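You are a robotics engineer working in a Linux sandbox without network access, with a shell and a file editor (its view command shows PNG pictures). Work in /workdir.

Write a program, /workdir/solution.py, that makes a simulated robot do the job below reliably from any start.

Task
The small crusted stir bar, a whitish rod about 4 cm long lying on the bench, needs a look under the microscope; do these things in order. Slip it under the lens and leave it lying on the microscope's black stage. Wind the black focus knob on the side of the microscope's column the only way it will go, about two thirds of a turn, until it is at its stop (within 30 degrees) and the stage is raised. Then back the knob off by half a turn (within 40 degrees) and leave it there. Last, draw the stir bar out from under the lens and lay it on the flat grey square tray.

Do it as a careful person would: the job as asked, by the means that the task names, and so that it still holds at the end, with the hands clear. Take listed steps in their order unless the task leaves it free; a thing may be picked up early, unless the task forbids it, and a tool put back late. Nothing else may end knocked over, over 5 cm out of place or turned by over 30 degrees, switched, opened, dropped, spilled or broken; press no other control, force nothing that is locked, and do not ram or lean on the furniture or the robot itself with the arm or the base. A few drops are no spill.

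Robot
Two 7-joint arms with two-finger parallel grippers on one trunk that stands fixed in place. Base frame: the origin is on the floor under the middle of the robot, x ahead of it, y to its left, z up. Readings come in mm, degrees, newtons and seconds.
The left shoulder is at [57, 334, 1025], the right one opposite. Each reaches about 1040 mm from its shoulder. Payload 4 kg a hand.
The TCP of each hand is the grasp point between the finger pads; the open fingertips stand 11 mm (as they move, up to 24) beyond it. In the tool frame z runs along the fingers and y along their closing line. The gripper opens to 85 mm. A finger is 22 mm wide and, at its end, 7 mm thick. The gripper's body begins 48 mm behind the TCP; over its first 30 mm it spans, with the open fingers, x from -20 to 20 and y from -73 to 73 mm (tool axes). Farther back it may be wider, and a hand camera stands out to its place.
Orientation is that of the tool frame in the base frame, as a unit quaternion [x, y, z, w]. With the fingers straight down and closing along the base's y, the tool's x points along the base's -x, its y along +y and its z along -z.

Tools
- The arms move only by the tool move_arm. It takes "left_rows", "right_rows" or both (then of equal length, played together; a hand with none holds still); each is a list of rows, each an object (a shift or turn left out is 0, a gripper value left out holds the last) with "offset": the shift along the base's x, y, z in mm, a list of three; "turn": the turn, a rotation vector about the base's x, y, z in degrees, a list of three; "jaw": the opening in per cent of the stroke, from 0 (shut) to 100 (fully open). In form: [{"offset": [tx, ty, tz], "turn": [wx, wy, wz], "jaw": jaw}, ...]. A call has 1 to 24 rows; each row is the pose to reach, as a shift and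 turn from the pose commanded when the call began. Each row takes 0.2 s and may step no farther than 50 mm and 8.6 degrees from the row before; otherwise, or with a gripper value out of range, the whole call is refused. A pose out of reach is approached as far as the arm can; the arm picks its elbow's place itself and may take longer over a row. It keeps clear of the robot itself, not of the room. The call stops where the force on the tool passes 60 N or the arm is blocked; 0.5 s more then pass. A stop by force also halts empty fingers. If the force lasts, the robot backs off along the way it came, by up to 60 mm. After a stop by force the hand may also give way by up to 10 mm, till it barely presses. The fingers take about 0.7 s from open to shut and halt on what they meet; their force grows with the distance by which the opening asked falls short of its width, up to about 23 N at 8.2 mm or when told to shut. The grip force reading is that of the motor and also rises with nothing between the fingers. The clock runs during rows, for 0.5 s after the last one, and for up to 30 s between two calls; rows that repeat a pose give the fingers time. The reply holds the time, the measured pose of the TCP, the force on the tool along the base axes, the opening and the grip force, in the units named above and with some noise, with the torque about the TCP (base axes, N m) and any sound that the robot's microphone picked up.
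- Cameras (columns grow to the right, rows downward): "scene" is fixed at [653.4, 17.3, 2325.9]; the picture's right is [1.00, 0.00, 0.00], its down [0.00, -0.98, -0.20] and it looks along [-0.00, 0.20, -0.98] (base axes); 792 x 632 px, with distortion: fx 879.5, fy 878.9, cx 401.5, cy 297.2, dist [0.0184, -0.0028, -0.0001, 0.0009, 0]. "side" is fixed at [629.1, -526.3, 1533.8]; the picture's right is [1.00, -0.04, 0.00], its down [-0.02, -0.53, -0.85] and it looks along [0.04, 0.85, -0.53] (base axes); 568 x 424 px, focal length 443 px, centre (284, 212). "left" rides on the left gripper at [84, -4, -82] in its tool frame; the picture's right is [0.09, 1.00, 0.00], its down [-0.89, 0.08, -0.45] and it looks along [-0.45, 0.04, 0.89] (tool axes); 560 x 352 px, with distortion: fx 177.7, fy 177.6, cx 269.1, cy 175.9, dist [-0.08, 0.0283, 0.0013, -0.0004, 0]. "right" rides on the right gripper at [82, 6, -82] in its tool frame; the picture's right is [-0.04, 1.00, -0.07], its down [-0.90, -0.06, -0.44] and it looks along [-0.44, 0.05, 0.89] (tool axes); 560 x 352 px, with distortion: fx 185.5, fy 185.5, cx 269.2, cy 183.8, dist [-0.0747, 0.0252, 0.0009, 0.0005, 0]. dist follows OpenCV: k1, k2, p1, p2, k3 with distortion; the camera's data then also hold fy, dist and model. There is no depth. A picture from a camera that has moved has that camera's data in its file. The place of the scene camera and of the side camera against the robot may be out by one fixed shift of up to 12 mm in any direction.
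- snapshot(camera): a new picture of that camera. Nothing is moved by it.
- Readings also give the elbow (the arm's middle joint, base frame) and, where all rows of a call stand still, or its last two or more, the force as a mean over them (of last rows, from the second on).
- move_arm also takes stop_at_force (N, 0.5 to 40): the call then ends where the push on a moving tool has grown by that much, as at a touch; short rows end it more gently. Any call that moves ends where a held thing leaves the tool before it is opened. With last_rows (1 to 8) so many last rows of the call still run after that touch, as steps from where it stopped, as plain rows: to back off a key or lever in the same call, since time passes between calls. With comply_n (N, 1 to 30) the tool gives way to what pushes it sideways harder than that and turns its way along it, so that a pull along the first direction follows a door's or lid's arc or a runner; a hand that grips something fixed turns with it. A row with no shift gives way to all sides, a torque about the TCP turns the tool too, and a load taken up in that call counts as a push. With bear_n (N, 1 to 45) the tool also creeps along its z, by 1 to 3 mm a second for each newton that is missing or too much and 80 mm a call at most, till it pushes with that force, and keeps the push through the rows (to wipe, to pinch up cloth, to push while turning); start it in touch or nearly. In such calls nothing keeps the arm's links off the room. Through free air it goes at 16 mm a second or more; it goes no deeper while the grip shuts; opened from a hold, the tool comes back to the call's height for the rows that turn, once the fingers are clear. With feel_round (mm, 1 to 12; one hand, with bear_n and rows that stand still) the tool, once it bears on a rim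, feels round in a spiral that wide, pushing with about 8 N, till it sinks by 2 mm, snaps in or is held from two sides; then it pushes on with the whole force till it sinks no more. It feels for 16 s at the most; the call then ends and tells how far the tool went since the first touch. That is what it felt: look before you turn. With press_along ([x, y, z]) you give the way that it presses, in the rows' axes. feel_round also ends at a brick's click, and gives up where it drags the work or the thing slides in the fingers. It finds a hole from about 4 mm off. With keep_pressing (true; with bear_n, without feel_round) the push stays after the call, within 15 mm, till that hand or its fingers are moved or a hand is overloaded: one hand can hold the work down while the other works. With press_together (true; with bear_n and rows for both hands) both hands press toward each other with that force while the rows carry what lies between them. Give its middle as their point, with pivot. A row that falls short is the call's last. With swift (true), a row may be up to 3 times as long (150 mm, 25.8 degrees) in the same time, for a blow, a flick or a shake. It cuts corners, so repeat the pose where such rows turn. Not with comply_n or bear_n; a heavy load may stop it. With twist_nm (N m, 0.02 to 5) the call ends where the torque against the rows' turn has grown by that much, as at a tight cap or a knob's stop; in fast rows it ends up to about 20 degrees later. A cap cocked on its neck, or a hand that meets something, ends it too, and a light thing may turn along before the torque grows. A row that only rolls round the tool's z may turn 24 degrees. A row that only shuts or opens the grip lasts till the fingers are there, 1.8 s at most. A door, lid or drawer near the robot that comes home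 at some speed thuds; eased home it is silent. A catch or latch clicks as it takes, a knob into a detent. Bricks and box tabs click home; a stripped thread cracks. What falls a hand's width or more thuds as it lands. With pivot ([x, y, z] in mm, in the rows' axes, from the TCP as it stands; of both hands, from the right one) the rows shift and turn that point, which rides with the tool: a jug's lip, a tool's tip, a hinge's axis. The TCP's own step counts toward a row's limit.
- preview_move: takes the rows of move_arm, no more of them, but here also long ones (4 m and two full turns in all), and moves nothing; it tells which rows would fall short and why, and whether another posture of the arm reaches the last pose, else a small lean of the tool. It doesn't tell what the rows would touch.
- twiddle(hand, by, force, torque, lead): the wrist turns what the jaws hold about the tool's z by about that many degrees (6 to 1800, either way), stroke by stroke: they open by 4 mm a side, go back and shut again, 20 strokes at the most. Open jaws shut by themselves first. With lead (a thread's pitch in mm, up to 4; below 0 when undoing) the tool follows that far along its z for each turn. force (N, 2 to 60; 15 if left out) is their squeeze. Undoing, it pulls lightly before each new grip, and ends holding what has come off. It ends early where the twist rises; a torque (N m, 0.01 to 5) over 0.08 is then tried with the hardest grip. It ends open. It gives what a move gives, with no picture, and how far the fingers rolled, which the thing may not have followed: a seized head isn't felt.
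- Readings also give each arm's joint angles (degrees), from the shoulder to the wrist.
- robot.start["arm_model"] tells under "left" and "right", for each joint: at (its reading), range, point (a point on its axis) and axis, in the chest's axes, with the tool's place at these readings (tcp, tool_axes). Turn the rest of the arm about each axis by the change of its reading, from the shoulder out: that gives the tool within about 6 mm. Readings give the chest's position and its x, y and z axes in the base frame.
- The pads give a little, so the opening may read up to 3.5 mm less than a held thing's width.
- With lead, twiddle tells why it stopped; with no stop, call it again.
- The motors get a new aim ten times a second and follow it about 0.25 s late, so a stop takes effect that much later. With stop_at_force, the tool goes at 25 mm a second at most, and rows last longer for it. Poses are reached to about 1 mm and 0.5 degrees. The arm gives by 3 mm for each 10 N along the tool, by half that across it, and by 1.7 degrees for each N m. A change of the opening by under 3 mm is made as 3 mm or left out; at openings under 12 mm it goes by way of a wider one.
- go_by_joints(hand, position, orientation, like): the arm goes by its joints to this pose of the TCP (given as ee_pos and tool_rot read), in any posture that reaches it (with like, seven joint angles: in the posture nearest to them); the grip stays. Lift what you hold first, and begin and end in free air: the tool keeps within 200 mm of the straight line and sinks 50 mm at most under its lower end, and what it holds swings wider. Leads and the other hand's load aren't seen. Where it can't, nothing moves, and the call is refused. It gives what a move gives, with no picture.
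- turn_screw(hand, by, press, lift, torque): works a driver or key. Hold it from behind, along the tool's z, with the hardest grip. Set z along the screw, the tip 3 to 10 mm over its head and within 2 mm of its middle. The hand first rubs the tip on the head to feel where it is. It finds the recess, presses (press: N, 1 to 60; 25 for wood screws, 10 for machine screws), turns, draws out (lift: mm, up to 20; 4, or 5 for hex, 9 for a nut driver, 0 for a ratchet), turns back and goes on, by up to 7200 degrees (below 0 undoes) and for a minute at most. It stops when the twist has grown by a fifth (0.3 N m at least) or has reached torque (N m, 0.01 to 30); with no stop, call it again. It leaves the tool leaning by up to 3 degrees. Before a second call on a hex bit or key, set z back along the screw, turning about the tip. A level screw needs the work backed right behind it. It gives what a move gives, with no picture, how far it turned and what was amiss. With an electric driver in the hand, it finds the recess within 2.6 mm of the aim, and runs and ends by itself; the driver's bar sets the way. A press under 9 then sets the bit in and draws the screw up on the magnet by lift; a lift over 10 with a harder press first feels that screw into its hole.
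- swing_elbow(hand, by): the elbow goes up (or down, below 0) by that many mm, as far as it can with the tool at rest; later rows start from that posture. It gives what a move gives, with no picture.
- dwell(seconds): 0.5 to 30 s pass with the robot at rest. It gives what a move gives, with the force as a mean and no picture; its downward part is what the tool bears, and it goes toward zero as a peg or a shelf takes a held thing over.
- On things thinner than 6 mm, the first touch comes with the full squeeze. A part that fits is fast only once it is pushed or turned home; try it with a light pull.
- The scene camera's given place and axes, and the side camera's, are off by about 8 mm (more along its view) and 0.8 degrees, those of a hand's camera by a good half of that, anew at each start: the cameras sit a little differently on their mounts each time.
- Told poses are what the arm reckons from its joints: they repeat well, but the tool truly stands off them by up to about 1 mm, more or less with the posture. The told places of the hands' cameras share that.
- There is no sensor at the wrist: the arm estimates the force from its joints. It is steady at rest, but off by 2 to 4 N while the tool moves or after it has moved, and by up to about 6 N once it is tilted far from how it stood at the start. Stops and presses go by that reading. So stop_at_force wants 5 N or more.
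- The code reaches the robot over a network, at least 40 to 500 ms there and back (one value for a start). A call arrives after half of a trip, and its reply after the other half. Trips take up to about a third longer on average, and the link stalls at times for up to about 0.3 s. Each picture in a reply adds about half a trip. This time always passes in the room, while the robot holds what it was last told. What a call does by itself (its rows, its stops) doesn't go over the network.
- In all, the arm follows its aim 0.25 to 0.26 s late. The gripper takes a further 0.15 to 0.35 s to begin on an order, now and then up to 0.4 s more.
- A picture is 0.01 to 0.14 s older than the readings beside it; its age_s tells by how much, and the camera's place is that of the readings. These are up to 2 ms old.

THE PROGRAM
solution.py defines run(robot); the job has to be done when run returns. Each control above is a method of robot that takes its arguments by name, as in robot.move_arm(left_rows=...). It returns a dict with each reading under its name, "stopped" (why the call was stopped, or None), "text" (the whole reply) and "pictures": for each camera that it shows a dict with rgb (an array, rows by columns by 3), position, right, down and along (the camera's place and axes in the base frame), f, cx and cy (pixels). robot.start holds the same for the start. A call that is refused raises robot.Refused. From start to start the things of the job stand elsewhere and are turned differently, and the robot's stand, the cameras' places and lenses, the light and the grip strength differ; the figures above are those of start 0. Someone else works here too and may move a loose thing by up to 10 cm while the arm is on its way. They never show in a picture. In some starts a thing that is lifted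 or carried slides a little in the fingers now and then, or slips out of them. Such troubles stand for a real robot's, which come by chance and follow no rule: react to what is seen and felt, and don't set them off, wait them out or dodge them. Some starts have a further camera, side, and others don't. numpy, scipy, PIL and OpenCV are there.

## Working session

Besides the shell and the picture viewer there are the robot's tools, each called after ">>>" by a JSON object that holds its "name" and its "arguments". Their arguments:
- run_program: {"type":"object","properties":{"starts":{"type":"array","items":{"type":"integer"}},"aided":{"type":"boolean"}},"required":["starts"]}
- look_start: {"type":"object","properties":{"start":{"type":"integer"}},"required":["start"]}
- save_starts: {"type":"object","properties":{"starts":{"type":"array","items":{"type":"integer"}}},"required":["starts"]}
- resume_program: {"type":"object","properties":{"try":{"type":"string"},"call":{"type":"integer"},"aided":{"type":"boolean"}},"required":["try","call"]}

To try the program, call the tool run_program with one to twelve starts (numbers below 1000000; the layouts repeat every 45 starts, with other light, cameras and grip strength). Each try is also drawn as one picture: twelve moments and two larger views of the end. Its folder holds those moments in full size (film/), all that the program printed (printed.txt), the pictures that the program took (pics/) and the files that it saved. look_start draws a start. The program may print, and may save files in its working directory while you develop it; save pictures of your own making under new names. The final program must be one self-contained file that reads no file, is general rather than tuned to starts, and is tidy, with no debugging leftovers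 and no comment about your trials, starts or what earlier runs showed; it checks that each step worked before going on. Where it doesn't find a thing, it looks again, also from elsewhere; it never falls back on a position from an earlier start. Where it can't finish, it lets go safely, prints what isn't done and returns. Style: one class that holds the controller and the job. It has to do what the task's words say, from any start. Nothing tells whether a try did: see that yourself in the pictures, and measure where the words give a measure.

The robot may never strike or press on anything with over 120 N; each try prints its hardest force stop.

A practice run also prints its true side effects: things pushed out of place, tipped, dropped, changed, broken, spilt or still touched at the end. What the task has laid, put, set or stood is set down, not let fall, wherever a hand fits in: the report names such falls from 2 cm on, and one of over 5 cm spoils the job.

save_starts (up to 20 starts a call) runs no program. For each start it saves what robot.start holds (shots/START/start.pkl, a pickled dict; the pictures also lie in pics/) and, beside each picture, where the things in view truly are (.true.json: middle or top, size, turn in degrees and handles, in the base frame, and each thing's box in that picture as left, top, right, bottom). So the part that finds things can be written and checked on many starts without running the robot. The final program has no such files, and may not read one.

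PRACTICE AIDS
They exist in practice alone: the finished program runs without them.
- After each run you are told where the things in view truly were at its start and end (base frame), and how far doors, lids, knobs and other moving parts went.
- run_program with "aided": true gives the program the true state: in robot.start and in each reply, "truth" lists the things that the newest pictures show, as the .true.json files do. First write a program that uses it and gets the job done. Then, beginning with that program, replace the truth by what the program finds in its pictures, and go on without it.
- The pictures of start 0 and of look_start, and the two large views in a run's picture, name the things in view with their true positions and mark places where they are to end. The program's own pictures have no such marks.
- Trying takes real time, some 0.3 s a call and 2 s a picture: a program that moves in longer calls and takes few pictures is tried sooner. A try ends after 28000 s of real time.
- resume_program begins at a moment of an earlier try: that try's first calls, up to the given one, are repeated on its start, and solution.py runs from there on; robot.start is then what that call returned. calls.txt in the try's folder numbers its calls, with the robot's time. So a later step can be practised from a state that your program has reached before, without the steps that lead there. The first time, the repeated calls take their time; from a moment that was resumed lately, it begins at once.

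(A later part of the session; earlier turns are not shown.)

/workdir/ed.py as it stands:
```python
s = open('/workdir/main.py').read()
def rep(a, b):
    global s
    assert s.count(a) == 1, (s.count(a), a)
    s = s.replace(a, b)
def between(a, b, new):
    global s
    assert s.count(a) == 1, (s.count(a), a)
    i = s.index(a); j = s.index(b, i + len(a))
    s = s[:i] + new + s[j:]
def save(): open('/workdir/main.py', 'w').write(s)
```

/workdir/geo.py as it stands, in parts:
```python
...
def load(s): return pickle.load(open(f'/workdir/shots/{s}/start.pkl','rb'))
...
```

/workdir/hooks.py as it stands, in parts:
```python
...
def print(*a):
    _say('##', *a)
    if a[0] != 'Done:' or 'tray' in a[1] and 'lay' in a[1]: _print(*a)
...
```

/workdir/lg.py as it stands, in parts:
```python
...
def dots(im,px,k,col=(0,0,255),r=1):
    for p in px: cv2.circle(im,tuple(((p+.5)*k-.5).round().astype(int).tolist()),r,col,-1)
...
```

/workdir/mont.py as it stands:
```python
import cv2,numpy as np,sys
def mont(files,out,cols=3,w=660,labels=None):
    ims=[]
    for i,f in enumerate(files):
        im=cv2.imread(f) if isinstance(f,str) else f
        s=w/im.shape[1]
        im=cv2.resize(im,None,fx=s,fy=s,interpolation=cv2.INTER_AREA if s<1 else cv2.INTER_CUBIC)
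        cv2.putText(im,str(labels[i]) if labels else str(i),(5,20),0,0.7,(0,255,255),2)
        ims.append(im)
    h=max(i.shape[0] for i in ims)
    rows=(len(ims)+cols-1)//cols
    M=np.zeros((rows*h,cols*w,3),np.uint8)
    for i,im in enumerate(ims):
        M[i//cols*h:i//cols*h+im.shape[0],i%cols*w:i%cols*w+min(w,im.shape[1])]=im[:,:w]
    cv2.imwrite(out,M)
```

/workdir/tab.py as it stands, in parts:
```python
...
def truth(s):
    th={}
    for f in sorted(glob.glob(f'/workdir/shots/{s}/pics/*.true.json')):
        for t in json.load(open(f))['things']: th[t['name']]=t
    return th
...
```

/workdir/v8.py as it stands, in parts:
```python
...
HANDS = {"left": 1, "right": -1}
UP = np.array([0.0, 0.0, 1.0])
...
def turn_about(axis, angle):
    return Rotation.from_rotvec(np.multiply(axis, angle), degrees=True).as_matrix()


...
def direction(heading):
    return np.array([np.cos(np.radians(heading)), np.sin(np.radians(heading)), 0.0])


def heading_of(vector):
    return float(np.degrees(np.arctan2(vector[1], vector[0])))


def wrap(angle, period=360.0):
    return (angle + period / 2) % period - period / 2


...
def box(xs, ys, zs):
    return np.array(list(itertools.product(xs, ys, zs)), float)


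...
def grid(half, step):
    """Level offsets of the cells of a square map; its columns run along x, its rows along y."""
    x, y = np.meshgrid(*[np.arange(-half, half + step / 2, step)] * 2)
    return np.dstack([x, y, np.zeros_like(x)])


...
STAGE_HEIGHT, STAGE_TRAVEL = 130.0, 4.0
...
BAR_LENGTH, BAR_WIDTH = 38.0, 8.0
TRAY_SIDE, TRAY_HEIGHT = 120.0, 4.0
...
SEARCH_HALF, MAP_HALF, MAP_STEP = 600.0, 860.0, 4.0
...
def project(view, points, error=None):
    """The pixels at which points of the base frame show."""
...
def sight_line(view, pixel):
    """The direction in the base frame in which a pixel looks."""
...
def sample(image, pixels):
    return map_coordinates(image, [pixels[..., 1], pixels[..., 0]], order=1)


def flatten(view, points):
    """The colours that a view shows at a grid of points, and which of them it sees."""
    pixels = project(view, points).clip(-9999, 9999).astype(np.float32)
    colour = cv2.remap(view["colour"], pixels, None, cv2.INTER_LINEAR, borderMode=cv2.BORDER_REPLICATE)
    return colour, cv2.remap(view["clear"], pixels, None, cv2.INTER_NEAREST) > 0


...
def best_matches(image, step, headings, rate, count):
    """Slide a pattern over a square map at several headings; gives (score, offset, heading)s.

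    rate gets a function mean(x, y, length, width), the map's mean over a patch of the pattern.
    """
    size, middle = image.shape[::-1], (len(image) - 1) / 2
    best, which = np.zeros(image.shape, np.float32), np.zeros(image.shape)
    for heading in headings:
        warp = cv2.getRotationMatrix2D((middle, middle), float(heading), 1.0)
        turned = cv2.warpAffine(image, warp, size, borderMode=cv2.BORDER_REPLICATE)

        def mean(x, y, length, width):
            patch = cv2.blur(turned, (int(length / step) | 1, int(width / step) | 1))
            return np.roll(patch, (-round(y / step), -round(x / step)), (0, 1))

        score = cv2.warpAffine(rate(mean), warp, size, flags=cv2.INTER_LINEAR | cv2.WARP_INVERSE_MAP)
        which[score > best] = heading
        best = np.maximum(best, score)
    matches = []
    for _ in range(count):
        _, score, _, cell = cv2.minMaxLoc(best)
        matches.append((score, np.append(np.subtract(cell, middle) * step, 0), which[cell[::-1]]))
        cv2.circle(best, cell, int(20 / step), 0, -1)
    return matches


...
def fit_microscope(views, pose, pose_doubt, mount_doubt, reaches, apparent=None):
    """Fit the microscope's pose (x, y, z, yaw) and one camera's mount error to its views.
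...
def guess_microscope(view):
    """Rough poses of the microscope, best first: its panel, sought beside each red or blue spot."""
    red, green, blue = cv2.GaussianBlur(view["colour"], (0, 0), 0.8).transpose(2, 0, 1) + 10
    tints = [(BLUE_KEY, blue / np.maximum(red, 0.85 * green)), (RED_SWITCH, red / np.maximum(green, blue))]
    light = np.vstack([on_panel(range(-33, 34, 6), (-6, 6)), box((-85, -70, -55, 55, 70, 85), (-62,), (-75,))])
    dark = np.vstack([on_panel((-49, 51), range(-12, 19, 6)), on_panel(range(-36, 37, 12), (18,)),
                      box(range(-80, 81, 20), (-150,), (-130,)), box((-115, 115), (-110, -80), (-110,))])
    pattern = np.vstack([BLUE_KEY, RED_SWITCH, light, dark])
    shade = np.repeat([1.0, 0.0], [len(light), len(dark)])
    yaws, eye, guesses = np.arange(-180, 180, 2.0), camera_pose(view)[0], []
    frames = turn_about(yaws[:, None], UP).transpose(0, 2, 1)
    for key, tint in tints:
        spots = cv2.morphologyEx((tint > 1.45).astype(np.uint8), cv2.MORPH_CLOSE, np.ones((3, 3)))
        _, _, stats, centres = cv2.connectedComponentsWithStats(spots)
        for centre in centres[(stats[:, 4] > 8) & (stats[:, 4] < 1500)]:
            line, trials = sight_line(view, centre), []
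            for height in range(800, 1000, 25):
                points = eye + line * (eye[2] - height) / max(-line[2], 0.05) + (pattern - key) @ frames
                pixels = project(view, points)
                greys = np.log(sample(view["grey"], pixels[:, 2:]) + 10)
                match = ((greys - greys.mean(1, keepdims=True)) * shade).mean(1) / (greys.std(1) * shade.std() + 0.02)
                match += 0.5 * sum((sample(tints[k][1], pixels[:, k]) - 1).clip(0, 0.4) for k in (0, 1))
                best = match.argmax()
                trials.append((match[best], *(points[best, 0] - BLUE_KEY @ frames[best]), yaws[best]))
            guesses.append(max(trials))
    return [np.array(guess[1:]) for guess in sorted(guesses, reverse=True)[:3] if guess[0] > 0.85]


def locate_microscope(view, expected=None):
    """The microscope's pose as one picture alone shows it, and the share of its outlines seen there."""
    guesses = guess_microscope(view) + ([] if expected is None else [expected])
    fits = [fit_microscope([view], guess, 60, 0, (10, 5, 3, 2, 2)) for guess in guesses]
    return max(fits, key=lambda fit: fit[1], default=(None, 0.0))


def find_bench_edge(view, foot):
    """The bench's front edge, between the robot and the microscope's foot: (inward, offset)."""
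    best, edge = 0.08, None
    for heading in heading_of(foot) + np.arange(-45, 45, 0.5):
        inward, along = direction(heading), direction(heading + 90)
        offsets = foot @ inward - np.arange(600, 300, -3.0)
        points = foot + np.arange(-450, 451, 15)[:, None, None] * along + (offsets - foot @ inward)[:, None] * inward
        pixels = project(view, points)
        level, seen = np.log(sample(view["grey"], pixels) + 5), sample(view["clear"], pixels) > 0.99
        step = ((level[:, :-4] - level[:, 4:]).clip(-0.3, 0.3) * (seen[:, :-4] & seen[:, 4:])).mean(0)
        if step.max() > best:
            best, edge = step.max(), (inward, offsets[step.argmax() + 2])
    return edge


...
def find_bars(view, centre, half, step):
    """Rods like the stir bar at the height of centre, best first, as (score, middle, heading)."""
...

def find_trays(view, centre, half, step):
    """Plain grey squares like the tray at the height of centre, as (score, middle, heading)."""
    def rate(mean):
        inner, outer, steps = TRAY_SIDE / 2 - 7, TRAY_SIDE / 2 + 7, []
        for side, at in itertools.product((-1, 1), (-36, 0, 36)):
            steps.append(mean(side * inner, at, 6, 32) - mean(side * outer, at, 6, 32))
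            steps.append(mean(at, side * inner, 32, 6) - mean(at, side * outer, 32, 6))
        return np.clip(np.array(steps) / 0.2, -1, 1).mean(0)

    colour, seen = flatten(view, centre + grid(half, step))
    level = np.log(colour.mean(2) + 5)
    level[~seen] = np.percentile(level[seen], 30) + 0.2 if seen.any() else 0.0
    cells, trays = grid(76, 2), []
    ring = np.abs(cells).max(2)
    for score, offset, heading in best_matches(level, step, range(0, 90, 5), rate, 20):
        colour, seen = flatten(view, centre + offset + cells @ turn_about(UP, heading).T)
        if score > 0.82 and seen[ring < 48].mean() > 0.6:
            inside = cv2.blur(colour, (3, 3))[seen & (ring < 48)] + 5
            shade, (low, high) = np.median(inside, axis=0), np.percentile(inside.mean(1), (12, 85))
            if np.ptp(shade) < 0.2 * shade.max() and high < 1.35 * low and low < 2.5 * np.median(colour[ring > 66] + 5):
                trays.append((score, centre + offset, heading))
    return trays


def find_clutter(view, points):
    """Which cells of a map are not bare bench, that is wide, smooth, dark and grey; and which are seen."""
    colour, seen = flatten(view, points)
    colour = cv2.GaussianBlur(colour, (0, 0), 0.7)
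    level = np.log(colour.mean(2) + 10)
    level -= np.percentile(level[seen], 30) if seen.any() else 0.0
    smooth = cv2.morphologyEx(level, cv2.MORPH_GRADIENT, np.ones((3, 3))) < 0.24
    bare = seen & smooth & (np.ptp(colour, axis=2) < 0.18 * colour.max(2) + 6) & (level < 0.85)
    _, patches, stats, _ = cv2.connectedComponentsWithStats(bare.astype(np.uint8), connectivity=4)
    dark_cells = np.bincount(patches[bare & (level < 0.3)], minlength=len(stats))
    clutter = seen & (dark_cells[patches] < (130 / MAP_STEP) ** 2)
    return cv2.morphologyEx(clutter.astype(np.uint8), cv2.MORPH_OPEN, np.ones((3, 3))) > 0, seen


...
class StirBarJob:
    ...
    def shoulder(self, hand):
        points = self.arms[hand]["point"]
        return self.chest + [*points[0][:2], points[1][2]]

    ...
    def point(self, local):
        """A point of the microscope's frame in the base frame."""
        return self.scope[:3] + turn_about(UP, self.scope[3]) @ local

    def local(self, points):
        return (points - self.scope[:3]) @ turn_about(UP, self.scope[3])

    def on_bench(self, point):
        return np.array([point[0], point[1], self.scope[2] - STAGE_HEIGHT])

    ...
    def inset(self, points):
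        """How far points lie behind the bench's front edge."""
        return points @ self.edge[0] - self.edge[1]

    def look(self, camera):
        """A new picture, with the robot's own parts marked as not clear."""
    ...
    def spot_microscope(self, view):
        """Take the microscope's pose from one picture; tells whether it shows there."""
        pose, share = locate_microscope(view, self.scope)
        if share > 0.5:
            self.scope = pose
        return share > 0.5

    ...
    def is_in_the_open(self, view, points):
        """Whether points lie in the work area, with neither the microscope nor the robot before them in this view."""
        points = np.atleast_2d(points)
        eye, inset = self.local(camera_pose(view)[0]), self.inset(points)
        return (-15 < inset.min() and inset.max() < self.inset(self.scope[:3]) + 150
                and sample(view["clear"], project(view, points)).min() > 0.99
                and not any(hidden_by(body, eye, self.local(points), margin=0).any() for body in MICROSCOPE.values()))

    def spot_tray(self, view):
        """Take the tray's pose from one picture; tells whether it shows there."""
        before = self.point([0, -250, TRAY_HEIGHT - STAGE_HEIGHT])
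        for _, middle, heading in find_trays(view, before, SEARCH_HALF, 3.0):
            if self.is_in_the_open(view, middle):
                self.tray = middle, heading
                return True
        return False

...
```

>>> {"name": "save_starts", "arguments": {"starts": [30080,30081,30082,30083,30084,30085,30086,30087,30088,30089,30090,30091,30092,30093,30094,30095,30096,30097,30098,30099]}}

```text
shots/30080: start.pkl, pics/000_scene.true.json, pics/000_right.true.json, pics/000_left.true.json, pics/000_side.true.json
shots/30081: start.pkl, pics/000_scene.true.json, pics/000_right.true.json, pics/000_left.true.json, pics/000_side.true.json
shots/30082: start.pkl, pics/000_scene.true.json, pics/000_right.true.json, pics/000_left.true.json, pics/000_side.true.json
shots/30083: start.pkl, pics/000_scene.true.json, pics/000_right.true.json, pics/000_left.true.json, pics/000_side.true.json
shots/30084: start.pkl, pics/000_scene.true.json, pics/000_right.true.json, pics/000_left.true.json, pics/000_side.true.json
shots/30085: start.pkl, pics/000_scene.true.json, pics/000_right.true.json, pics/000_left.true.json, pics/000_side.true.json
shots/30086: start.pkl, pics/000_scene.true.json, pics/000_right.true.json, pics/000_left.true.json, pics/000_side.true.json
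shots/30087: start.pkl, pics/000_scene.true.json, pics/000_right.true.json, pics/000_left.true.json, pics/000_side.true.json
shots/30088: start.pkl, pics/000_scene.true.json, pics/000_right.true.json, pics/000_left.true.json, pics/000_side.true.json
shots/30089: start.pkl, pics/000_scene.true.json, pics/000_right.true.json, pics/000_left.true.json, pics/000_side.true.json
shots/30090: start.pkl, pics/000_scene.true.json, pics/000_right.true.json, pics/000_left.true.json, pics/000_side.true.json
shots/30091: start.pkl, pics/000_scene.true.json, pics/000_right.true.json, pics/000_left.true.json, pics/000_side.true.json
shots/30092: start.pkl, pics/000_scene.true.json, pics/000_right.true.json, pics/000_left.true.json, pics/000_side.true.json
shots/30093: start.pkl, pics/000_scene.true.json, pics/000_right.true.json, pics/000_left.true.json, pics/000_side.true.json
shots/30094: start.pkl, pics/000_scene.true.json, pics/000_right.true.json, pics/000_left.true.json, pics/000_side.true.json
shots/30095: start.pkl, pics/000_scene.true.json, pics/000_right.true.json, pics/000_left.true.json, pics/000_side.true.json
shots/30096: start.pkl, pics/000_scene.true.json, pics/000_right.true.json, pics/000_left.true.json, pics/000_side.true.json
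shots/30097: start.pkl, pics/000_scene.true.json, pics/000_right.true.json, pics/000_left.true.json, pics/000_side.true.json
shots/30098: start.pkl, pics/000_scene.true.json, pics/000_right.true.json, pics/000_left.true.json, pics/000_side.true.json
shots/30099: start.pkl, pics/000_scene.true.json, pics/000_right.true.json, pics/000_left.true.json, pics/000_side.true.json
```

>>> {"name": "save_starts", "arguments": {"starts": [30100,30101,30102,30103,30104,30105,30106,30107,30108,30109,30110,30111,30112,30113,30114,30115,30116,30117,30118,30119]}}

```text
shots/30100: start.pkl, pics/000_scene.true.json, pics/000_right.true.json, pics/000_left.true.json, pics/000_side.true.json
shots/30101: start.pkl, pics/000_scene.true.json, pics/000_right.true.json, pics/000_left.true.json, pics/000_side.true.json
shots/30102: start.pkl, pics/000_scene.true.json, pics/000_right.true.json, pics/000_left.true.json, pics/000_side.true.json
shots/30103: start.pkl, pics/000_scene.true.json, pics/000_right.true.json, pics/000_left.true.json, pics/000_side.true.json
shots/30104: start.pkl, pics/000_scene.true.json, pics/000_right.true.json, pics/000_left.true.json, pics/000_side.true.json
shots/30105: start.pkl, pics/000_scene.true.json, pics/000_right.true.json, pics/000_left.true.json, pics/000_side.true.json
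shots/30106: start.pkl, pics/000_scene.true.json, pics/000_right.true.json, pics/000_left.true.json, pics/000_side.true.json
shots/30107: start.pkl, pics/000_scene.true.json, pics/000_right.true.json, pics/000_left.true.json, pics/000_side.true.json
shots/30108: start.pkl, pics/000_scene.true.json, pics/000_right.true.json, pics/000_left.true.json, pics/000_side.true.json
shots/30109: start.pkl, pics/000_scene.true.json, pics/000_right.true.json, pics/000_left.true.json, pics/000_side.true.json
shots/30110: start.pkl, pics/000_scene.true.json, pics/000_right.true.json, pics/000_left.true.json, pics/000_side.true.json
shots/30111: start.pkl, pics/000_scene.true.json, pics/000_right.true.json, pics/000_left.true.json, pics/000_side.true.json
shots/30112: start.pkl, pics/000_scene.true.json, pics/000_right.true.json, pics/000_left.true.json, pics/000_side.true.json
shots/30113: start.pkl, pics/000_scene.true.json, pics/000_right.true.json, pics/000_left.true.json, pics/000_side.true.json
shots/30114: start.pkl, pics/000_scene.true.json, pics/000_right.true.json, pics/000_left.true.json, pics/000_side.true.json
shots/30115: start.pkl, pics/000_scene.true.json, pics/000_right.true.json, pics/000_left.true.json, pics/000_side.true.json
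shots/30116: start.pkl, pics/000_scene.true.json, pics/000_right.true.json, pics/000_left.true.json, pics/000_side.true.json
shots/30117: start.pkl, pics/000_scene.true.json, pics/000_right.true.json, pics/000_left.true.json, pics/000_side.true.json
shots/30118: start.pkl, pics/000_scene.true.json, pics/000_right.true.json, pics/000_left.true.json, pics/000_side.true.json
shots/30119: start.pkl, pics/000_scene.true.json, pics/000_right.true.json, pics/000_left.true.json, pics/000_side.true.json
```

>>> {"name": "save_starts", "arguments": {"starts": [30120,30121,30122,30123,30124,30125,30126,30127,30128,30129,30130,30131,30132,30133,30134,30135,30136,30137,30138,30139]}}

```text
shots/30120: start.pkl, pics/000_scene.true.json, pics/000_right.true.json, pics/000_left.true.json, pics/000_side.true.json
shots/30121: start.pkl, pics/000_scene.true.json, pics/000_right.true.json, pics/000_left.true.json, pics/000_side.true.json
shots/30122: start.pkl, pics/000_scene.true.json, pics/000_right.true.json, pics/000_left.true.json, pics/000_side.true.json
shots/30123: start.pkl, pics/000_scene.true.json, pics/000_right.true.json, pics/000_left.true.json, pics/000_side.true.json
shots/30124: start.pkl, pics/000_scene.true.json, pics/000_right.true.json, pics/000_left.true.json, pics/000_side.true.json
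shots/30125: start.pkl, pics/000_scene.true.json, pics/000_right.true.json, pics/000_left.true.json, pics/000_side.true.json
shots/30126: start.pkl, pics/000_scene.true.json, pics/000_right.true.json, pics/000_left.true.json, pics/000_side.true.json
shots/30127: start.pkl, pics/000_scene.true.json, pics/000_right.true.json, pics/000_left.true.json, pics/000_side.true.json
shots/30128: start.pkl, pics/000_scene.true.json, pics/000_right.true.json, pics/000_left.true.json, pics/000_side.true.json
shots/30129: start.pkl, pics/000_scene.true.json, pics/000_right.true.json, pics/000_left.true.json, pics/000_side.true.json
shots/30130: start.pkl, pics/000_scene.true.json, pics/000_right.true.json, pics/000_left.true.json, pics/000_side.true.json
shots/30131: start.pkl, pics/000_scene.true.json, pics/000_right.true.json, pics/000_left.true.json, pics/000_side.true.json
shots/30132: start.pkl, pics/000_scene.true.json, pics/000_right.true.json, pics/000_left.true.json, pics/000_side.true.json
shots/30133: start.pkl, pics/000_scene.true.json, pics/000_right.true.json, pics/000_left.true.json, pics/000_side.true.json
shots/30134: start.pkl, pics/000_scene.true.json, pics/000_right.true.json, pics/000_left.true.json, pics/000_side.true.json
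shots/30135: start.pkl, pics/000_scene.true.json, pics/000_right.true.json, pics/000_left.true.json, pics/000_side.true.json
shots/30136: start.pkl, pics/000_scene.true.json, pics/000_right.true.json, pics/000_left.true.json, pics/000_side.true.json
shots/30137: start.pkl, pics/000_scene.true.json, pics/000_right.true.json, pics/000_left.true.json, pics/000_side.true.json
shots/30138: start.pkl, pics/000_scene.true.json, pics/000_right.true.json, pics/000_left.true.json, pics/000_side.true.json
shots/30139: start.pkl, pics/000_scene.true.json, pics/000_right.true.json, pics/000_left.true.json, pics/000_side.true.json
```

```bash
cd /workdir; cat tab.py; python - <<'EOF'
import json
t=json.load(open('shots/23521/pics/000_scene.true.json'))
T=t.get('things') if isinstance(t,dict) else t
for x in T:
    if x['name'] in('slide tray','crusted stir bar','microscope stage'): print(x)
EOF
```

```text
import json,glob,pickle,os,sys
def truth(s):
    th={}
    for f in sorted(glob.glob(f'/workdir/shots/{s}/pics/*.true.json')):
        for t in json.load(open(f))['things']: th[t['name']]=t
    return th
if __name__=='__main__':
  for s in sorted(int(x) for x in os.listdir('shots')):
    th=truth(s)
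    st=pickle.load(open(f'shots/{s}/start.pkl','rb'))
    b=th.get('crusted stir bar'); g=th.get('microscope stage'); k=th.get('microscope focus knob'); t=th.get('slide tray')
    print(s,'B',b and (b['centre'],b['size'],b['yaw'],b['foot_top_z'][0]),'S',g and (g['top'],g['size'],g['yaw']),'K',k and (k['centre'],k['axis'][:2],k['now'],k['shut_open']),'T',t and (t.get('top',t.get('centre')),t['size'],t['yaw']))
{'name': 'crusted stir bar', 'centre': [781.0, 177.0, 862.0], 'size': [38.0, 8.0, 8.0], 'yaw': 18.0, 'tilt': 0, 'foot_top_z': [858.0, 867.0], 'box': [276, 304, 286, 323]}
{'name': 'microscope stage', 'top': [935.0, -30.0, 988.0], 'size': [120.0, 100.0], 'yaw': -116.0}
{'name': 'slide tray', 'top': [546.0, -19.0, 862.0], 'size': [110.0, 110.0], 'yaw': -4.0}
{'name': 'slide tray', 'centre': [546.0, -19.0, 861.0], 'size': [120.0, 120.0, 6.0], 'yaw': -4.0, 'tilt': 0, 'foot_top_z': [858.0, 864.0], 'box': [358, 387, 426, 454]}
```

```bash
cd /workdir && cat > see.py <<'EOF'
"""Run the program's own perception on saved starts. see.py prep | test"""
import os,sys,json,glob,time
os.environ['OMP_NUM_THREADS']='1';os.environ['OPENBLAS_NUM_THREADS']='1'
from lg import *
from tab import truth
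from multiprocessing import Pool
cv2.setNumThreads(1)
class Fake:
    class Refused(Exception): pass
    def __init__(s,n): s.start=pickle.load(open(f'/workdir/shots/{n}/start.pkl','rb'))
    def snapshot(s,camera): return dict(stopped=None,pictures=s.start['pictures'])
    def dwell(s,seconds): return dict(stopped=None)
def true(n):
    t=truth(n);a,b,c=t.get('microscope stage'),t.get('slide tray'),t.get('crusted stir bar')
    return (a and np.append(a['top'],a['yaw']), b and (np.array(b.get('top') or b['centre']),b['yaw']), c and (np.array(c['centre']),c['yaw']))
def prep(n):
    j=StirBarJob(Fake(n));s,tray,bar=true(n)
    found=[c for c in j.room_cameras if j.spot_microscope(j.look(c))];err=None
    if s is not None:
        err=None if j.scope is None else j.scope-s
        j.scope=s
    if j.scope is None: return n,None
    sh=[]
    for view in map(j.look,j.room_cameras):
        apparent,_=locate_microscope(view,j.scope);sh.append(fit_microscope([view],j.scope,0,10,(4,4,3,2,2),apparent)[1])
        if sh[-1]<.5: view['mount'][:]=0
        j.edge=j.edge or find_bench_edge(view,j.on_bench(j.scope))
    return n,dict(scope=j.scope,edge=j.edge,mounts=j.mounts,found=found,err=err,share=sh)
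def job(n,P=[]):
    if not P: P.append(pickle.load(open('/workdir/prep.pkl','rb')))
    p=P[0][n];j=StirBarJob(Fake(n));j.scope,j.edge,j.mounts=p['scope'],p['edge'],p['mounts'];return j
NS=sorted(int(x) for x in os.listdir('/workdir/shots'))
if __name__=='__main__':
    with Pool(2) as p: R=dict(p.map(prep,NS))
    pickle.dump(R,open('prep.pkl','wb'));over=[]
    for n,r in R.items():
        s,tray,bar=true(n)
        if r is None or r['edge'] is None or 'scene' not in r['found'] or r['share'][0]<.6 or s is None or tray is None or bar is None:
            print(n,r and (r['found'],np.round(r['share'],2),r['edge'] is not None),[x is not None for x in(s,tray,bar)])
        if r and r['edge'] and tray:
            c=tray[0]+box((-60,60),(-60,60),(0,))@turn_about(UP,tray[1]).T;over.append((round((c@r['edge'][0]-r['edge'][1]).min()),round(tray[0]@r['edge'][0]-r['edge'][1]),n))
    print('tray corner/centre inset',sorted(over)[:25])
    E=np.array([(r['scope'][:3]@r['edge'][0]-r['edge'][1],wrap(heading_of(r['edge'][0])-r['scope'][3]-90)) for r in R.values() if r and r['edge']]);print(np.percentile(E,(0,2,50,98,100),axis=0))
    print('bar inset',sorted((round(true(n)[2][0]@r['edge'][0]-r['edge'][1]),n) for n,r in R.items() if r and r['edge'] and true(n)[2])[:10])
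EOF
time python see.py
```

```text
tray corner/centre inset [(-11, 49, 31), (-11, 49, 30136), (-9, 62, 30102), (-8, 52, 23521), (-8, 52, 30001), (-8, 52, 30046), (-8, 52, 30091), (-6, 65, 42), (-3, 68, 30057), (1, 77, 30027), (3, 64, 30069), (3, 74, 30012), (4, 80, 12), (5, 69, 28), (5, 80, 57), (5, 80, 30072), (5, 80, 30117), (8, 70, 30024), (8, 72, 11), (8, 72, 30026), (8, 72, 30043), (8, 72, 30088), (9, 70, 9), (9, 70, 54), (9, 71, 30133)]
[[429.    19.83]
 [429.    20.34]
 [438.    21.79]
 [441.    22.52]
 [540.    64.15]]
bar inset [(15, 30087), (18, 27), (18, 30042), (19, 30132), (27, 11), (27, 30026), (30, 56), (30, 30071), (30, 30116), (33, 30008)]
real	2m20.276s
user	4m30.070s
sys	0m2.583s
```

```bash
cd /workdir && cat > t19.py <<'EOF'
from see import *
def one(n):
    j=job(n);s,tray,bar=true(n);out=dict(n=n,edge=(round(float(j.inset(j.scope[:3]))),round(wrap(heading_of(j.edge[0])-j.scope[3]-90))))
    for c in j.room_cameras:
        v=j.look(c);j.tray=None;t0=time.process_time();j.spot_tray(v);out['t']=time.process_time()-t0
        vis=flatten(v,tray[0]+grid(70,5)@turn_about(UP,tray[1]).T)[1].mean()
        middle=j.point([0,-250,BAR_WIDTH/2-STAGE_HEIGHT])
        B=[np.linalg.norm(p-bar[0])<25 for _,p,_ in find_bars(v,middle,SEARCH_HALF,2.) if j.is_in_the_open(v,p)] if 'bar' in sys.argv else [1]
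        out[c]=dict(vis=round(vis,2),err=j.tray and round(np.linalg.norm(j.tray[0]-tray[0])),bar=B.index(True) if any(B) else None,barvis=bool(j.is_in_the_open(v,bar[0]+np.outer([-25,0,25],direction(bar[1])))))
    return out
with Pool(2) as p: R=p.map(one,NS)
print('edge',[(r['n'],r['edge']) for r in R if abs(r['edge'][1]-22)>3 or abs(r['edge'][0]-436)>12],'cpu',np.mean([r['t'] for r in R]))
for c in('scene','side'):
    Q=[(r['n'],r[c]) for r in R if c in r]
    print(c,len(Q),'tray missed',[(n,float(q['vis'])) for n,q in Q if q['err'] is None and q['vis']>.7],'hidden',sum(q['err'] is None and q['vis']<=.7 for n,q in Q))
    print('  wrong',[(n,q['err'],float(q['vis'])) for n,q in Q if q['err'] is not None and q['err']>12],'err',np.percentile([q['err'] for n,q in Q if q['err'] is not None],(50,95,100)))
    print('  bar missed',[(n,q['bar']) for n,q in Q if q['barvis'] and q['bar']!=0],'hidden',sum(not q['barvis'] for n,q in Q))
EOF
time python t19.py bar
```

```text
edge [(30093, (540, 64))] cpu 0.19855111513499962
scene 200 tray missed [(23521, 1.0), (30001, 1.0), (30046, 1.0), (30091, 1.0), (30114, 0.83), (30136, 1.0)] hidden 3
  wrong [] err [4. 7. 9.]
  bar missed [(30097, 1)] hidden 5
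side 200 tray missed [(31, 1.0), (23521, 1.0), (30001, 1.0), (30046, 1.0), (30049, 0.84), (30088, 1.0), (30091, 1.0), (30136, 1.0)] hidden 4
  wrong [(30027, 211, 1.0), (30084, 213, 1.0)] err [  4.   7. 213.]
  bar missed [(14, 1), (30021, 1), (30026, 1), (30040, 1), (30042, 1), (30073, 1), (30088, 1), (30100, 1), (30111, 1), (30123, 1), (30128, 1), (30130, None)] hidden 9
real	1m58.672s
user	3m15.377s
sys	0m30.928s
```

```bash
cd /workdir && cat > t20.py <<'EOF'
from see import *
ims=[];lab=[]
for n,c in ((30093,'scene'),(30027,'side'),(30084,'side'),(23521,'scene'),(30088,'side'),(30114,'scene')):
    j=job(n);v=j.look(c);im=pic(v,1);j.spot_tray(v);f=j.on_bench(j.scope)
    e=f-j.inset(f)*j.edge[0]+np.outer(np.arange(-450,451,15),np.cross(UP,j.edge[0]));dots(im,project(v,e),1)
    if j.tray: dots(im,project(v,j.tray[0][None]),1,(0,255,0),3)
    ims.append(im);lab.append(f'{n} {c}')
    for sc,m,h in find_trays(v,j.point([0,-250,-126]),600,3.):
        sh=np.median(flatten(v,m+grid(30,2))[0],(0,1))+5;print(n,round(sc,2),m,sh,np.ptp(sh)/sh.max())
mont(ims,'my/v.png',3,560,lab)
EOF
python t20.py
```

```text
30093 1.0 [ 540.32 -284.61  852.  ] [90.35 93.71 94.8 ] 0.046950407
30093 0.98 [ 843.32 -620.61  852.  ] [136.25 135.32 132.19] 0.029798942
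30093 0.87 [ 828.32 -608.61  852.  ] [134.6  133.97 130.71] 0.02889562
30027 1.0 [ 616.25 -161.5   846.  ] [144.33 117.89 145.6 ] 0.1902658
30027 1.0 [601.25  51.5  846.  ] [90.61 92.76 95.  ] 0.046234366
30084 1.0 [ 548.87 -110.32  857.  ] [160.49 130.19 162.4 ] 0.19834736
30084 1.0 [518.87  99.68 857.  ] [137.98 140.3  141.72] 0.026368948
30114 0.9 [1161.68  190.91  850.  ] [160.29 160.27 156.59] 0.023082612
```

View /workdir/my/v.png

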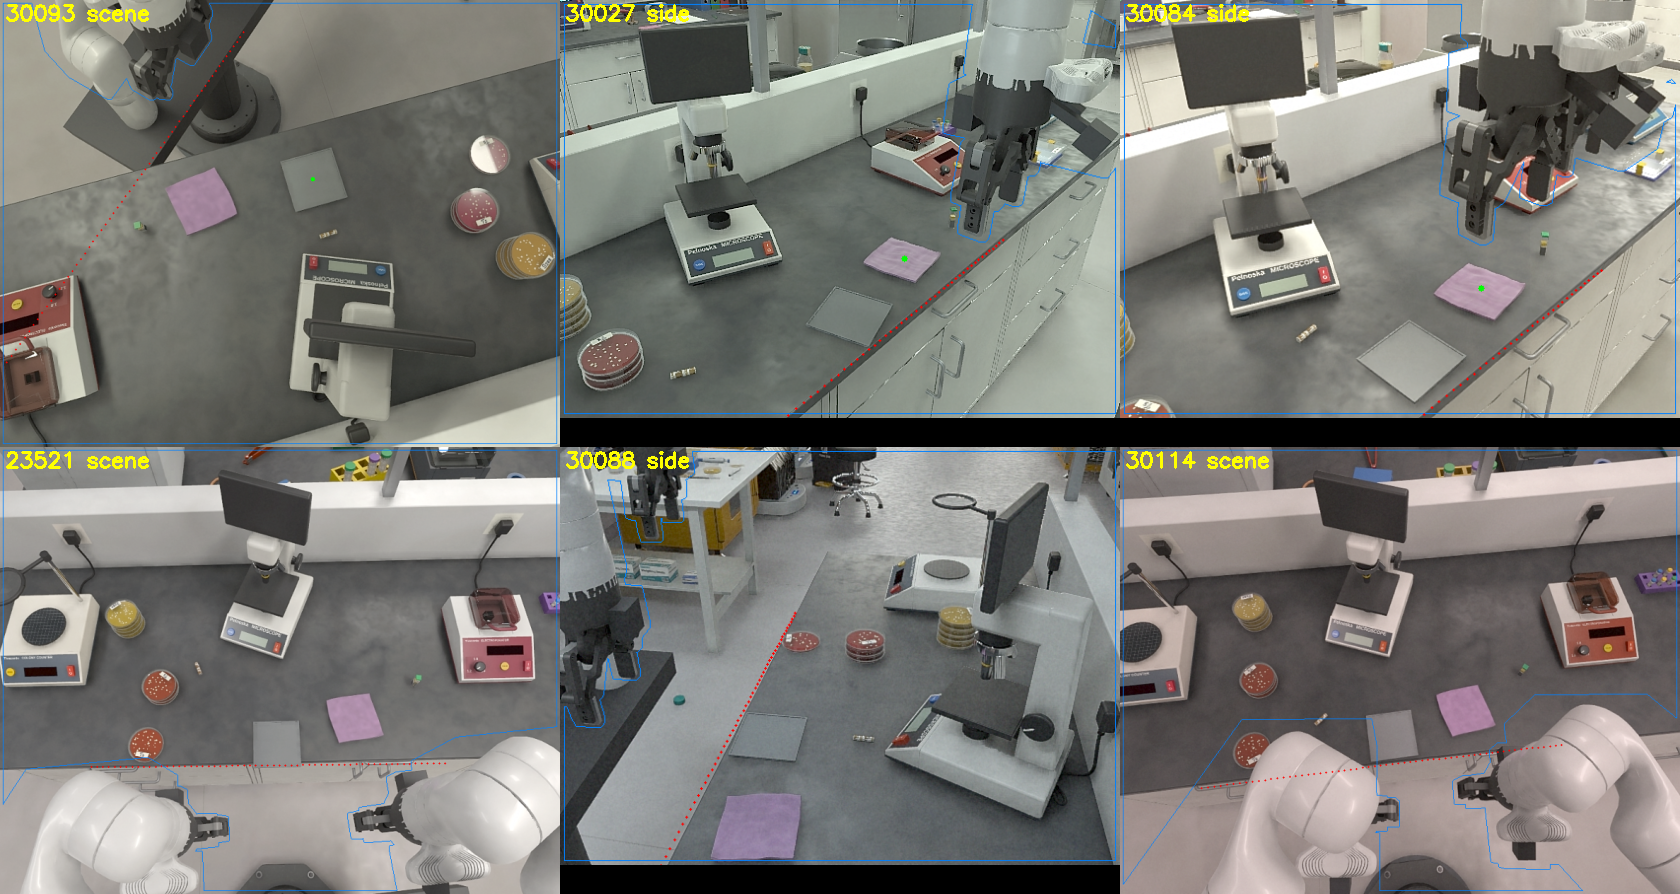

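```bash
cd /workdir && cat > t21.py <<'EOF'
from see import *
def one(n):
    j=job(n);s,tray,bar=true(n);out=[];T=truth(n);col=[]
    for c in j.room_cameras:
        view=j.look(c);foot=j.on_bench(j.scope);H=heading_of(foot)+np.arange(-45,45,.5);S=[];D=np.arange(600,300,-3.)
        for heading in H:
            inward,along=direction(heading),direction(heading+90)
            px=project(view,foot+np.arange(-450,451,15)[:,None,None]*along-D[:,None]*inward)
            level,seen=np.log(sample(view['grey'],px)+5),sample(view['clear'],px)>.99
            raw=(level[:,:-4]-level[:,4:])*(seen[:,:-4]&seen[:,4:]);a=raw.clip(-.3,.3)/.3;b=raw.clip(-.15,.15)/.15
            S.append([a.mean(0),np.minimum(a[:30].mean(0),a[30:].mean(0)),b.mean(0),np.minimum(b[:30].mean(0),b[30:].mean(0))])
        S=np.array(S).transpose(1,0,2);dh=abs(wrap(H-s[3]-90-21.8))[:,None];dd=D[2:-2]-438
        out.append([[x[(dh<3)&(dd>-15)&(dd<45)].max(),x[(dh>8)|(dd<-35)|(dd>70)].max()] for x in S])
        for name in('slide tray','purple lens cloth'):
            t=T.get(name);sh=np.full(3,np.nan)
            if t:
                cc,seen=flatten(view,np.array(t.get('top') or t['centre'])+grid(36,2))
                if seen.all(): sh=np.median(cc,(0,1))+5
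            col.append([np.ptp(sh)/sh.max(),(sh[0]+sh[2]-2*sh[1])/2/sh.max()])
    return out,col
with Pool(2) as p: R=p.map(one,NS)
E=np.array([r[0] for r in R]);C=np.array([r[1] for r in R]).reshape(-1,2,2)
for c in (0,1):
  for k in range(4): print('cam',c,'variant',k,'true',np.percentile(E[:,c,k,0],(0,1,5,50)),'false',np.percentile(E[:,c,k,1],(50,95,99,100)),'margin',np.sort(E[:,c,k,0]-E[:,c,k,1])[:6])
print('tray sat,purple',np.nanpercentile(C[:,0],(0,1,50,99,100),axis=0).T);print('cloth',np.nanpercentile(C[:,1],(0,1,50,99,100),axis=0).T)
EOF
time python t21.py
```

```text
cam 0 variant 0 true [0.16 0.33 0.37 0.7 ] false [0.21 0.27 0.38 0.47] margin [-0.07  0.01  0.09  0.12  0.13  0.15]
cam 0 variant 1 true [0.   0.06 0.11 0.5 ] false [0.19 0.24 0.25 0.25] margin [-0.16 -0.14 -0.14 -0.12 -0.11 -0.11]
cam 0 variant 2 true [0.16 0.33 0.38 0.7 ] false [0.29 0.38 0.46 0.52] margin [-0.14 -0.07  0.04  0.06  0.07  0.08]
cam 0 variant 3 true [0.   0.07 0.1  0.51] false [0.26 0.33 0.35 0.38] margin [-0.26 -0.23 -0.22 -0.21 -0.2  -0.19]
cam 1 variant 0 true [0.02 0.03 0.29 0.74] false [0.19 0.27 0.39 0.54] margin [-0.16 -0.09 -0.08 -0.08 -0.07 -0.05]
cam 1 variant 1 true [0.   0.   0.07 0.5 ] false [0.16 0.22 0.28 0.47] margin [-0.15 -0.14 -0.12 -0.12 -0.12 -0.11]
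cam 1 variant 2 true [0.02 0.03 0.29 0.74] false [0.25 0.38 0.48 0.54] margin [-0.22 -0.16 -0.14 -0.11 -0.1  -0.06]
cam 1 variant 3 true [0.   0.   0.11 0.51] false [0.21 0.3  0.43 0.47] margin [-0.23 -0.21 -0.18 -0.18 -0.17 -0.15]
tray sat,purple [[ 0.03  0.03  0.06  0.08  0.09]
 [-0.02 -0.02 -0.    0.01  0.02]]
cloth [[0.19 0.2  0.27 0.33 0.34]
 [0.18 0.19 0.24 0.29 0.3 ]]
real	0m26.199s
user	0m49.579s
sys	0m0.950s
```

```bash
cd /workdir && cat > t22.py <<'EOF'
from see import *
R=[]
for n in NS:
    j=job(n);R.append([n,max(j.inset(j.shoulder(h)) for h in HANDS),j.inset(j.chest),wrap(heading_of(j.edge[0])-heading_of(j.scope)),heading_of(j.edge[0])])
R=np.array(R);print(R[R[:,0]==30093]);R=R[R[:,0]!=30093];print(np.percentile(R[:,1:],(0,2,50,98,100),axis=0))
EOF
python t22.py
```

```text
[[30093.    -146.56  -217.19    33.      -1.85]]
[[-447.26 -519.99  -10.5   -49.65]
 [-442.67 -516.13   -9.5   -48.15]
 [-379.42 -458.14   -5.     -1.49]
 [-164.7  -425.83    4.      6.6 ]
 [-156.99 -424.3     5.      7.52]]
```

```bash
cd /workdir && python - <<'EOF'
from ed import *
rep('''    size, middle = image.shape[::-1], (len(image) - 1) / 2
    best, which = np.zeros(image.shape, np.float32), np.zeros(image.shape)
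''','''    size, middle = image.shape[:2], (len(image) - 1) / 2
    best, which = np.zeros(size, np.float32), np.zeros(size)
''')
rep("line, trials = sight_line(view, centre), []","line, fits = sight_line(view, centre), []")
rep("trials.append(","fits.append(")
rep("max(trials)","max(fits)")
rep('''    """The bench's front edge, between the robot and the microscope's foot: (inward, offset)."""''',
    '''    """The bench's front edge, well clear of the robot's trunk and the microscope's foot: (inward, offset)."""''')
rep("np.arange(-45, 45, 0.5)","np.arange(-30, 30, 0.5)")
rep('''        level, seen = np.log(sample(view["grey"], pixels) + 5), sample(view["clear"], pixels) > 0.99
''','''        level = np.log(sample(view["grey"], pixels) + 5)
        seen = (sample(view["clear"], pixels) > 0.99) & (offsets > 300)
''')
between("def find_trays(","def find_clutter(",'''def find_trays(view, centre, half, step, edge):
    """Plain grey squares like the tray at the height of centre, best first, as (score, middle, heading).

    Their rim is lighter than its surround wherever it shows against the bench, which ends at edge.
    """
    def rate(mean):
        contrasts = []
        for side, at in itertools.product((-1, 1), (-36, 0, 36)):
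            rims = side * (TRAY_SIDE / 2 - 7), side * (TRAY_SIDE / 2 + 7)
            for inner, outer in [mean(x, at, 6, 32) for x in rims], [mean(at, y, 32, 6) for y in rims]:
                shown = np.minimum(inner, outer)[..., 1]
                contrasts.append(shown * ((inner - outer)[..., 0] / 0.2).clip(-1, 1) + (1 - shown) * 0.65)
        return np.mean(contrasts, axis=0)

    points = centre + grid(half, step)
    colour, seen = flatten(view, points)
    layers = np.dstack([np.log(colour.mean(2) + 5), seen & (points @ edge[0] > edge[1] + 6)])
    cells, trays = grid(76, 2), []
    ring = np.abs(cells).max(2)
    for score, offset, heading in best_matches(layers, step, range(0, 90, 5), rate, 20):
        colour, seen = flatten(view, centre + offset + cells @ turn_about(UP, heading).T)
        if score > 0.82 and seen[ring < 48].mean() > 0.6:
            inside = cv2.blur(colour, (3, 3))[seen & (ring < 48)] + 5
            shade, (low, high) = np.median(inside, axis=0), np.percentile(inside.mean(1), (12, 85))
            is_plain_grey = np.ptp(shade) < 0.14 * shade.max() and high < 1.35 * low
            if is_plain_grey and low < 2.5 * np.median(colour[ring > 66] + 5):
                trays.append((score, centre + offset, heading))
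    return trays


''')
rep("find_trays(view, before, SEARCH_HALF, 3.0)","find_trays(view, before, SEARCH_HALF, 3.0, self.edge)")
save()
EOF
python see.py && time python t19.py
```

```text
tray corner/centre inset [(-11, 49, 31), (-11, 49, 30136), (-9, 62, 30102), (-8, 52, 23521), (-8, 52, 30001), (-8, 52, 30046), (-8, 52, 30091), (-6, 65, 42), (-3, 68, 30057), (1, 77, 30027), (3, 64, 30069), (3, 74, 30012), (4, 80, 12), (5, 69, 28), (5, 80, 57), (5, 80, 30072), (5, 80, 30117), (8, 70, 30024), (8, 72, 11), (8, 72, 30026), (8, 72, 30043), (8, 72, 30088), (9, 70, 9), (9, 70, 54), (9, 71, 30133)]
[[426.    19.83]
 [429.    20.34]
 [438.    21.79]
 [441.    22.52]
 [444.    23.65]]
bar inset [(15, 30087), (18, 27), (18, 30042), (19, 30132), (27, 11), (27, 30026), (30, 56), (30, 30071), (30, 30116), (33, 30008)]
edge [] cpu 0.43514114437499957
scene 200 tray missed [] hidden 2
  wrong [] err [4. 7. 9.]
  bar missed [] hidden 5
side 200 tray missed [(30088, 1.0)] hidden 2
  wrong [] err [4. 7. 9.]
  bar missed [] hidden 9
real	1m35.479s
user	2m25.295s
sys	0m39.646s
```

```bash
cd /workdir && cat > t23.py <<'EOF'
from see import *
def one(n):
    j=job(n);s,tray,bar=true(n);out=[]
    for c in j.room_cameras:
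        v=j.look(c);vis=flatten(v,tray[0]+grid(70,5)@turn_about(UP,tray[1]).T)[1].mean();row=[n,c=='side',vis]
        for extra in (0,10):
            T=[(sc,np.linalg.norm(m-tray[0])) for sc,m,h in find_trays(v,j.point([0,-250,-126]),600,3.,(j.edge[0],j.edge[1]+extra)) if j.is_in_the_open(v,m)]
            row+=[max([sc for sc,e in T if e<15],default=0),max([sc for sc,e in T if e>=15],default=0),T[0][1] if T else 0]
        out.append(row)
    return out
with Pool(2) as p: R=np.vstack(p.map(one,NS))
V=R[R[:,2]>.99]
for k in(3,6): print('lowest true',[(int(r[0]),int(r[1]),round(float(r[k]),2)) for r in V[V[:,k].argsort()[:14]]],'\n false',[(int(r[0]),int(r[1]),round(float(r[k+1]),2)) for r in R if r[k+1]],'err',np.percentile(R[:,k+2],(50,95,100)))
EOF
time python t23.py
```

```text
lowest true [(30088, 1, 0.0), (23521, 1, 0.9), (30046, 1, 0.9), (30136, 1, 0.9), (31, 0, 0.9), (30136, 0, 0.9), (30046, 0, 0.91), (30091, 0, 0.91), (30001, 0, 0.91), (30091, 1, 0.91), (31, 1, 0.91), (23521, 0, 0.91), (30001, 1, 0.91), (30069, 0, 0.91)] 
 false [(30083, 0, 0.83), (30087, 1, 0.89), (30104, 1, 0.83), (30135, 0, 0.84)] err [3.99 7.29 9.25]
lowest true [(30088, 1, 0.83), (23521, 1, 0.89), (30046, 1, 0.89), (31, 0, 0.89), (30136, 0, 0.89), (30136, 1, 0.89), (31, 1, 0.89), (30091, 0, 0.89), (30046, 0, 0.89), (30001, 0, 0.89), (23521, 0, 0.89), (30091, 1, 0.89), (30001, 1, 0.9), (30102, 0, 0.9)] 
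 false [(30083, 0, 0.83), (30087, 1, 0.89), (30104, 1, 0.83), (30135, 0, 0.84)] err [4.13 7.29 9.25]
real	3m9.171s
user	4m49.003s
sys	1m20.175s
```

```bash
cd /workdir && cat > t20.py <<'EOF'
from see import *
ims=[];lab=[]
for n,c in ((30083,'scene'),(30087,'side'),(30104,'side'),(30135,'scene'),(30088,'side'),(30088,'scene')):
    j=job(n);v=j.look(c);im=pic(v,1);f=j.on_bench(j.scope)
    e=f-j.inset(f)*j.edge[0]+np.outer(np.arange(-450,451,15),np.cross(UP,j.edge[0]));dots(im,project(v,e),1)
    for sc,m,h in find_trays(v,j.point([0,-250,-126]),600,3.,j.edge):
        if j.is_in_the_open(v,m):
            cv2.polylines(im,[project(v,m+box((-60,60),(-60,60),(0,))[[0,1,3,2]]@turn_about(UP,h).T).astype(np.int32)],True,(0,255,0));print(n,round(sc,2),j.local(m),flatten(v,m+grid(46,2)@turn_about(UP,h).T)[1].mean(),j.inset(m))
    ims.append(im);lab.append(f'{n} {c}')
mont(ims,'my/v.png',3,500,lab)
EOF
python t20.py
```

```text
30083 1.0 [ 160.74 -310.76 -126.  ] 1.0 89.55817377972221
30083 0.83 [-642.99 -106.27 -126.  ] 0.8420099592575826 582.2098054081728
30087 0.98 [ 114.83 -249.71 -126.  ] 1.0 160.51892816660688
30087 0.89 [-618.23 -200.46 -126.  ] 0.6324128564961521 477.84199245904165
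30104 1.0 [ 103.04 -227.91 -126.  ] 1.0 188.0708689063248
30104 0.83 [-634.56 -124.02 -126.  ] 1.0 561.7416688829016
30135 1.0 [  54.91 -317.94 -126.  ] 1.0 116.4908314779201
30135 0.84 [-506.31 -285.67 -126.  ] 0.8184698958804889 355.57126235473595
30088 0.97 [ 158.92 -328.16 -126.  ] 1.0 74.29126658595192
```

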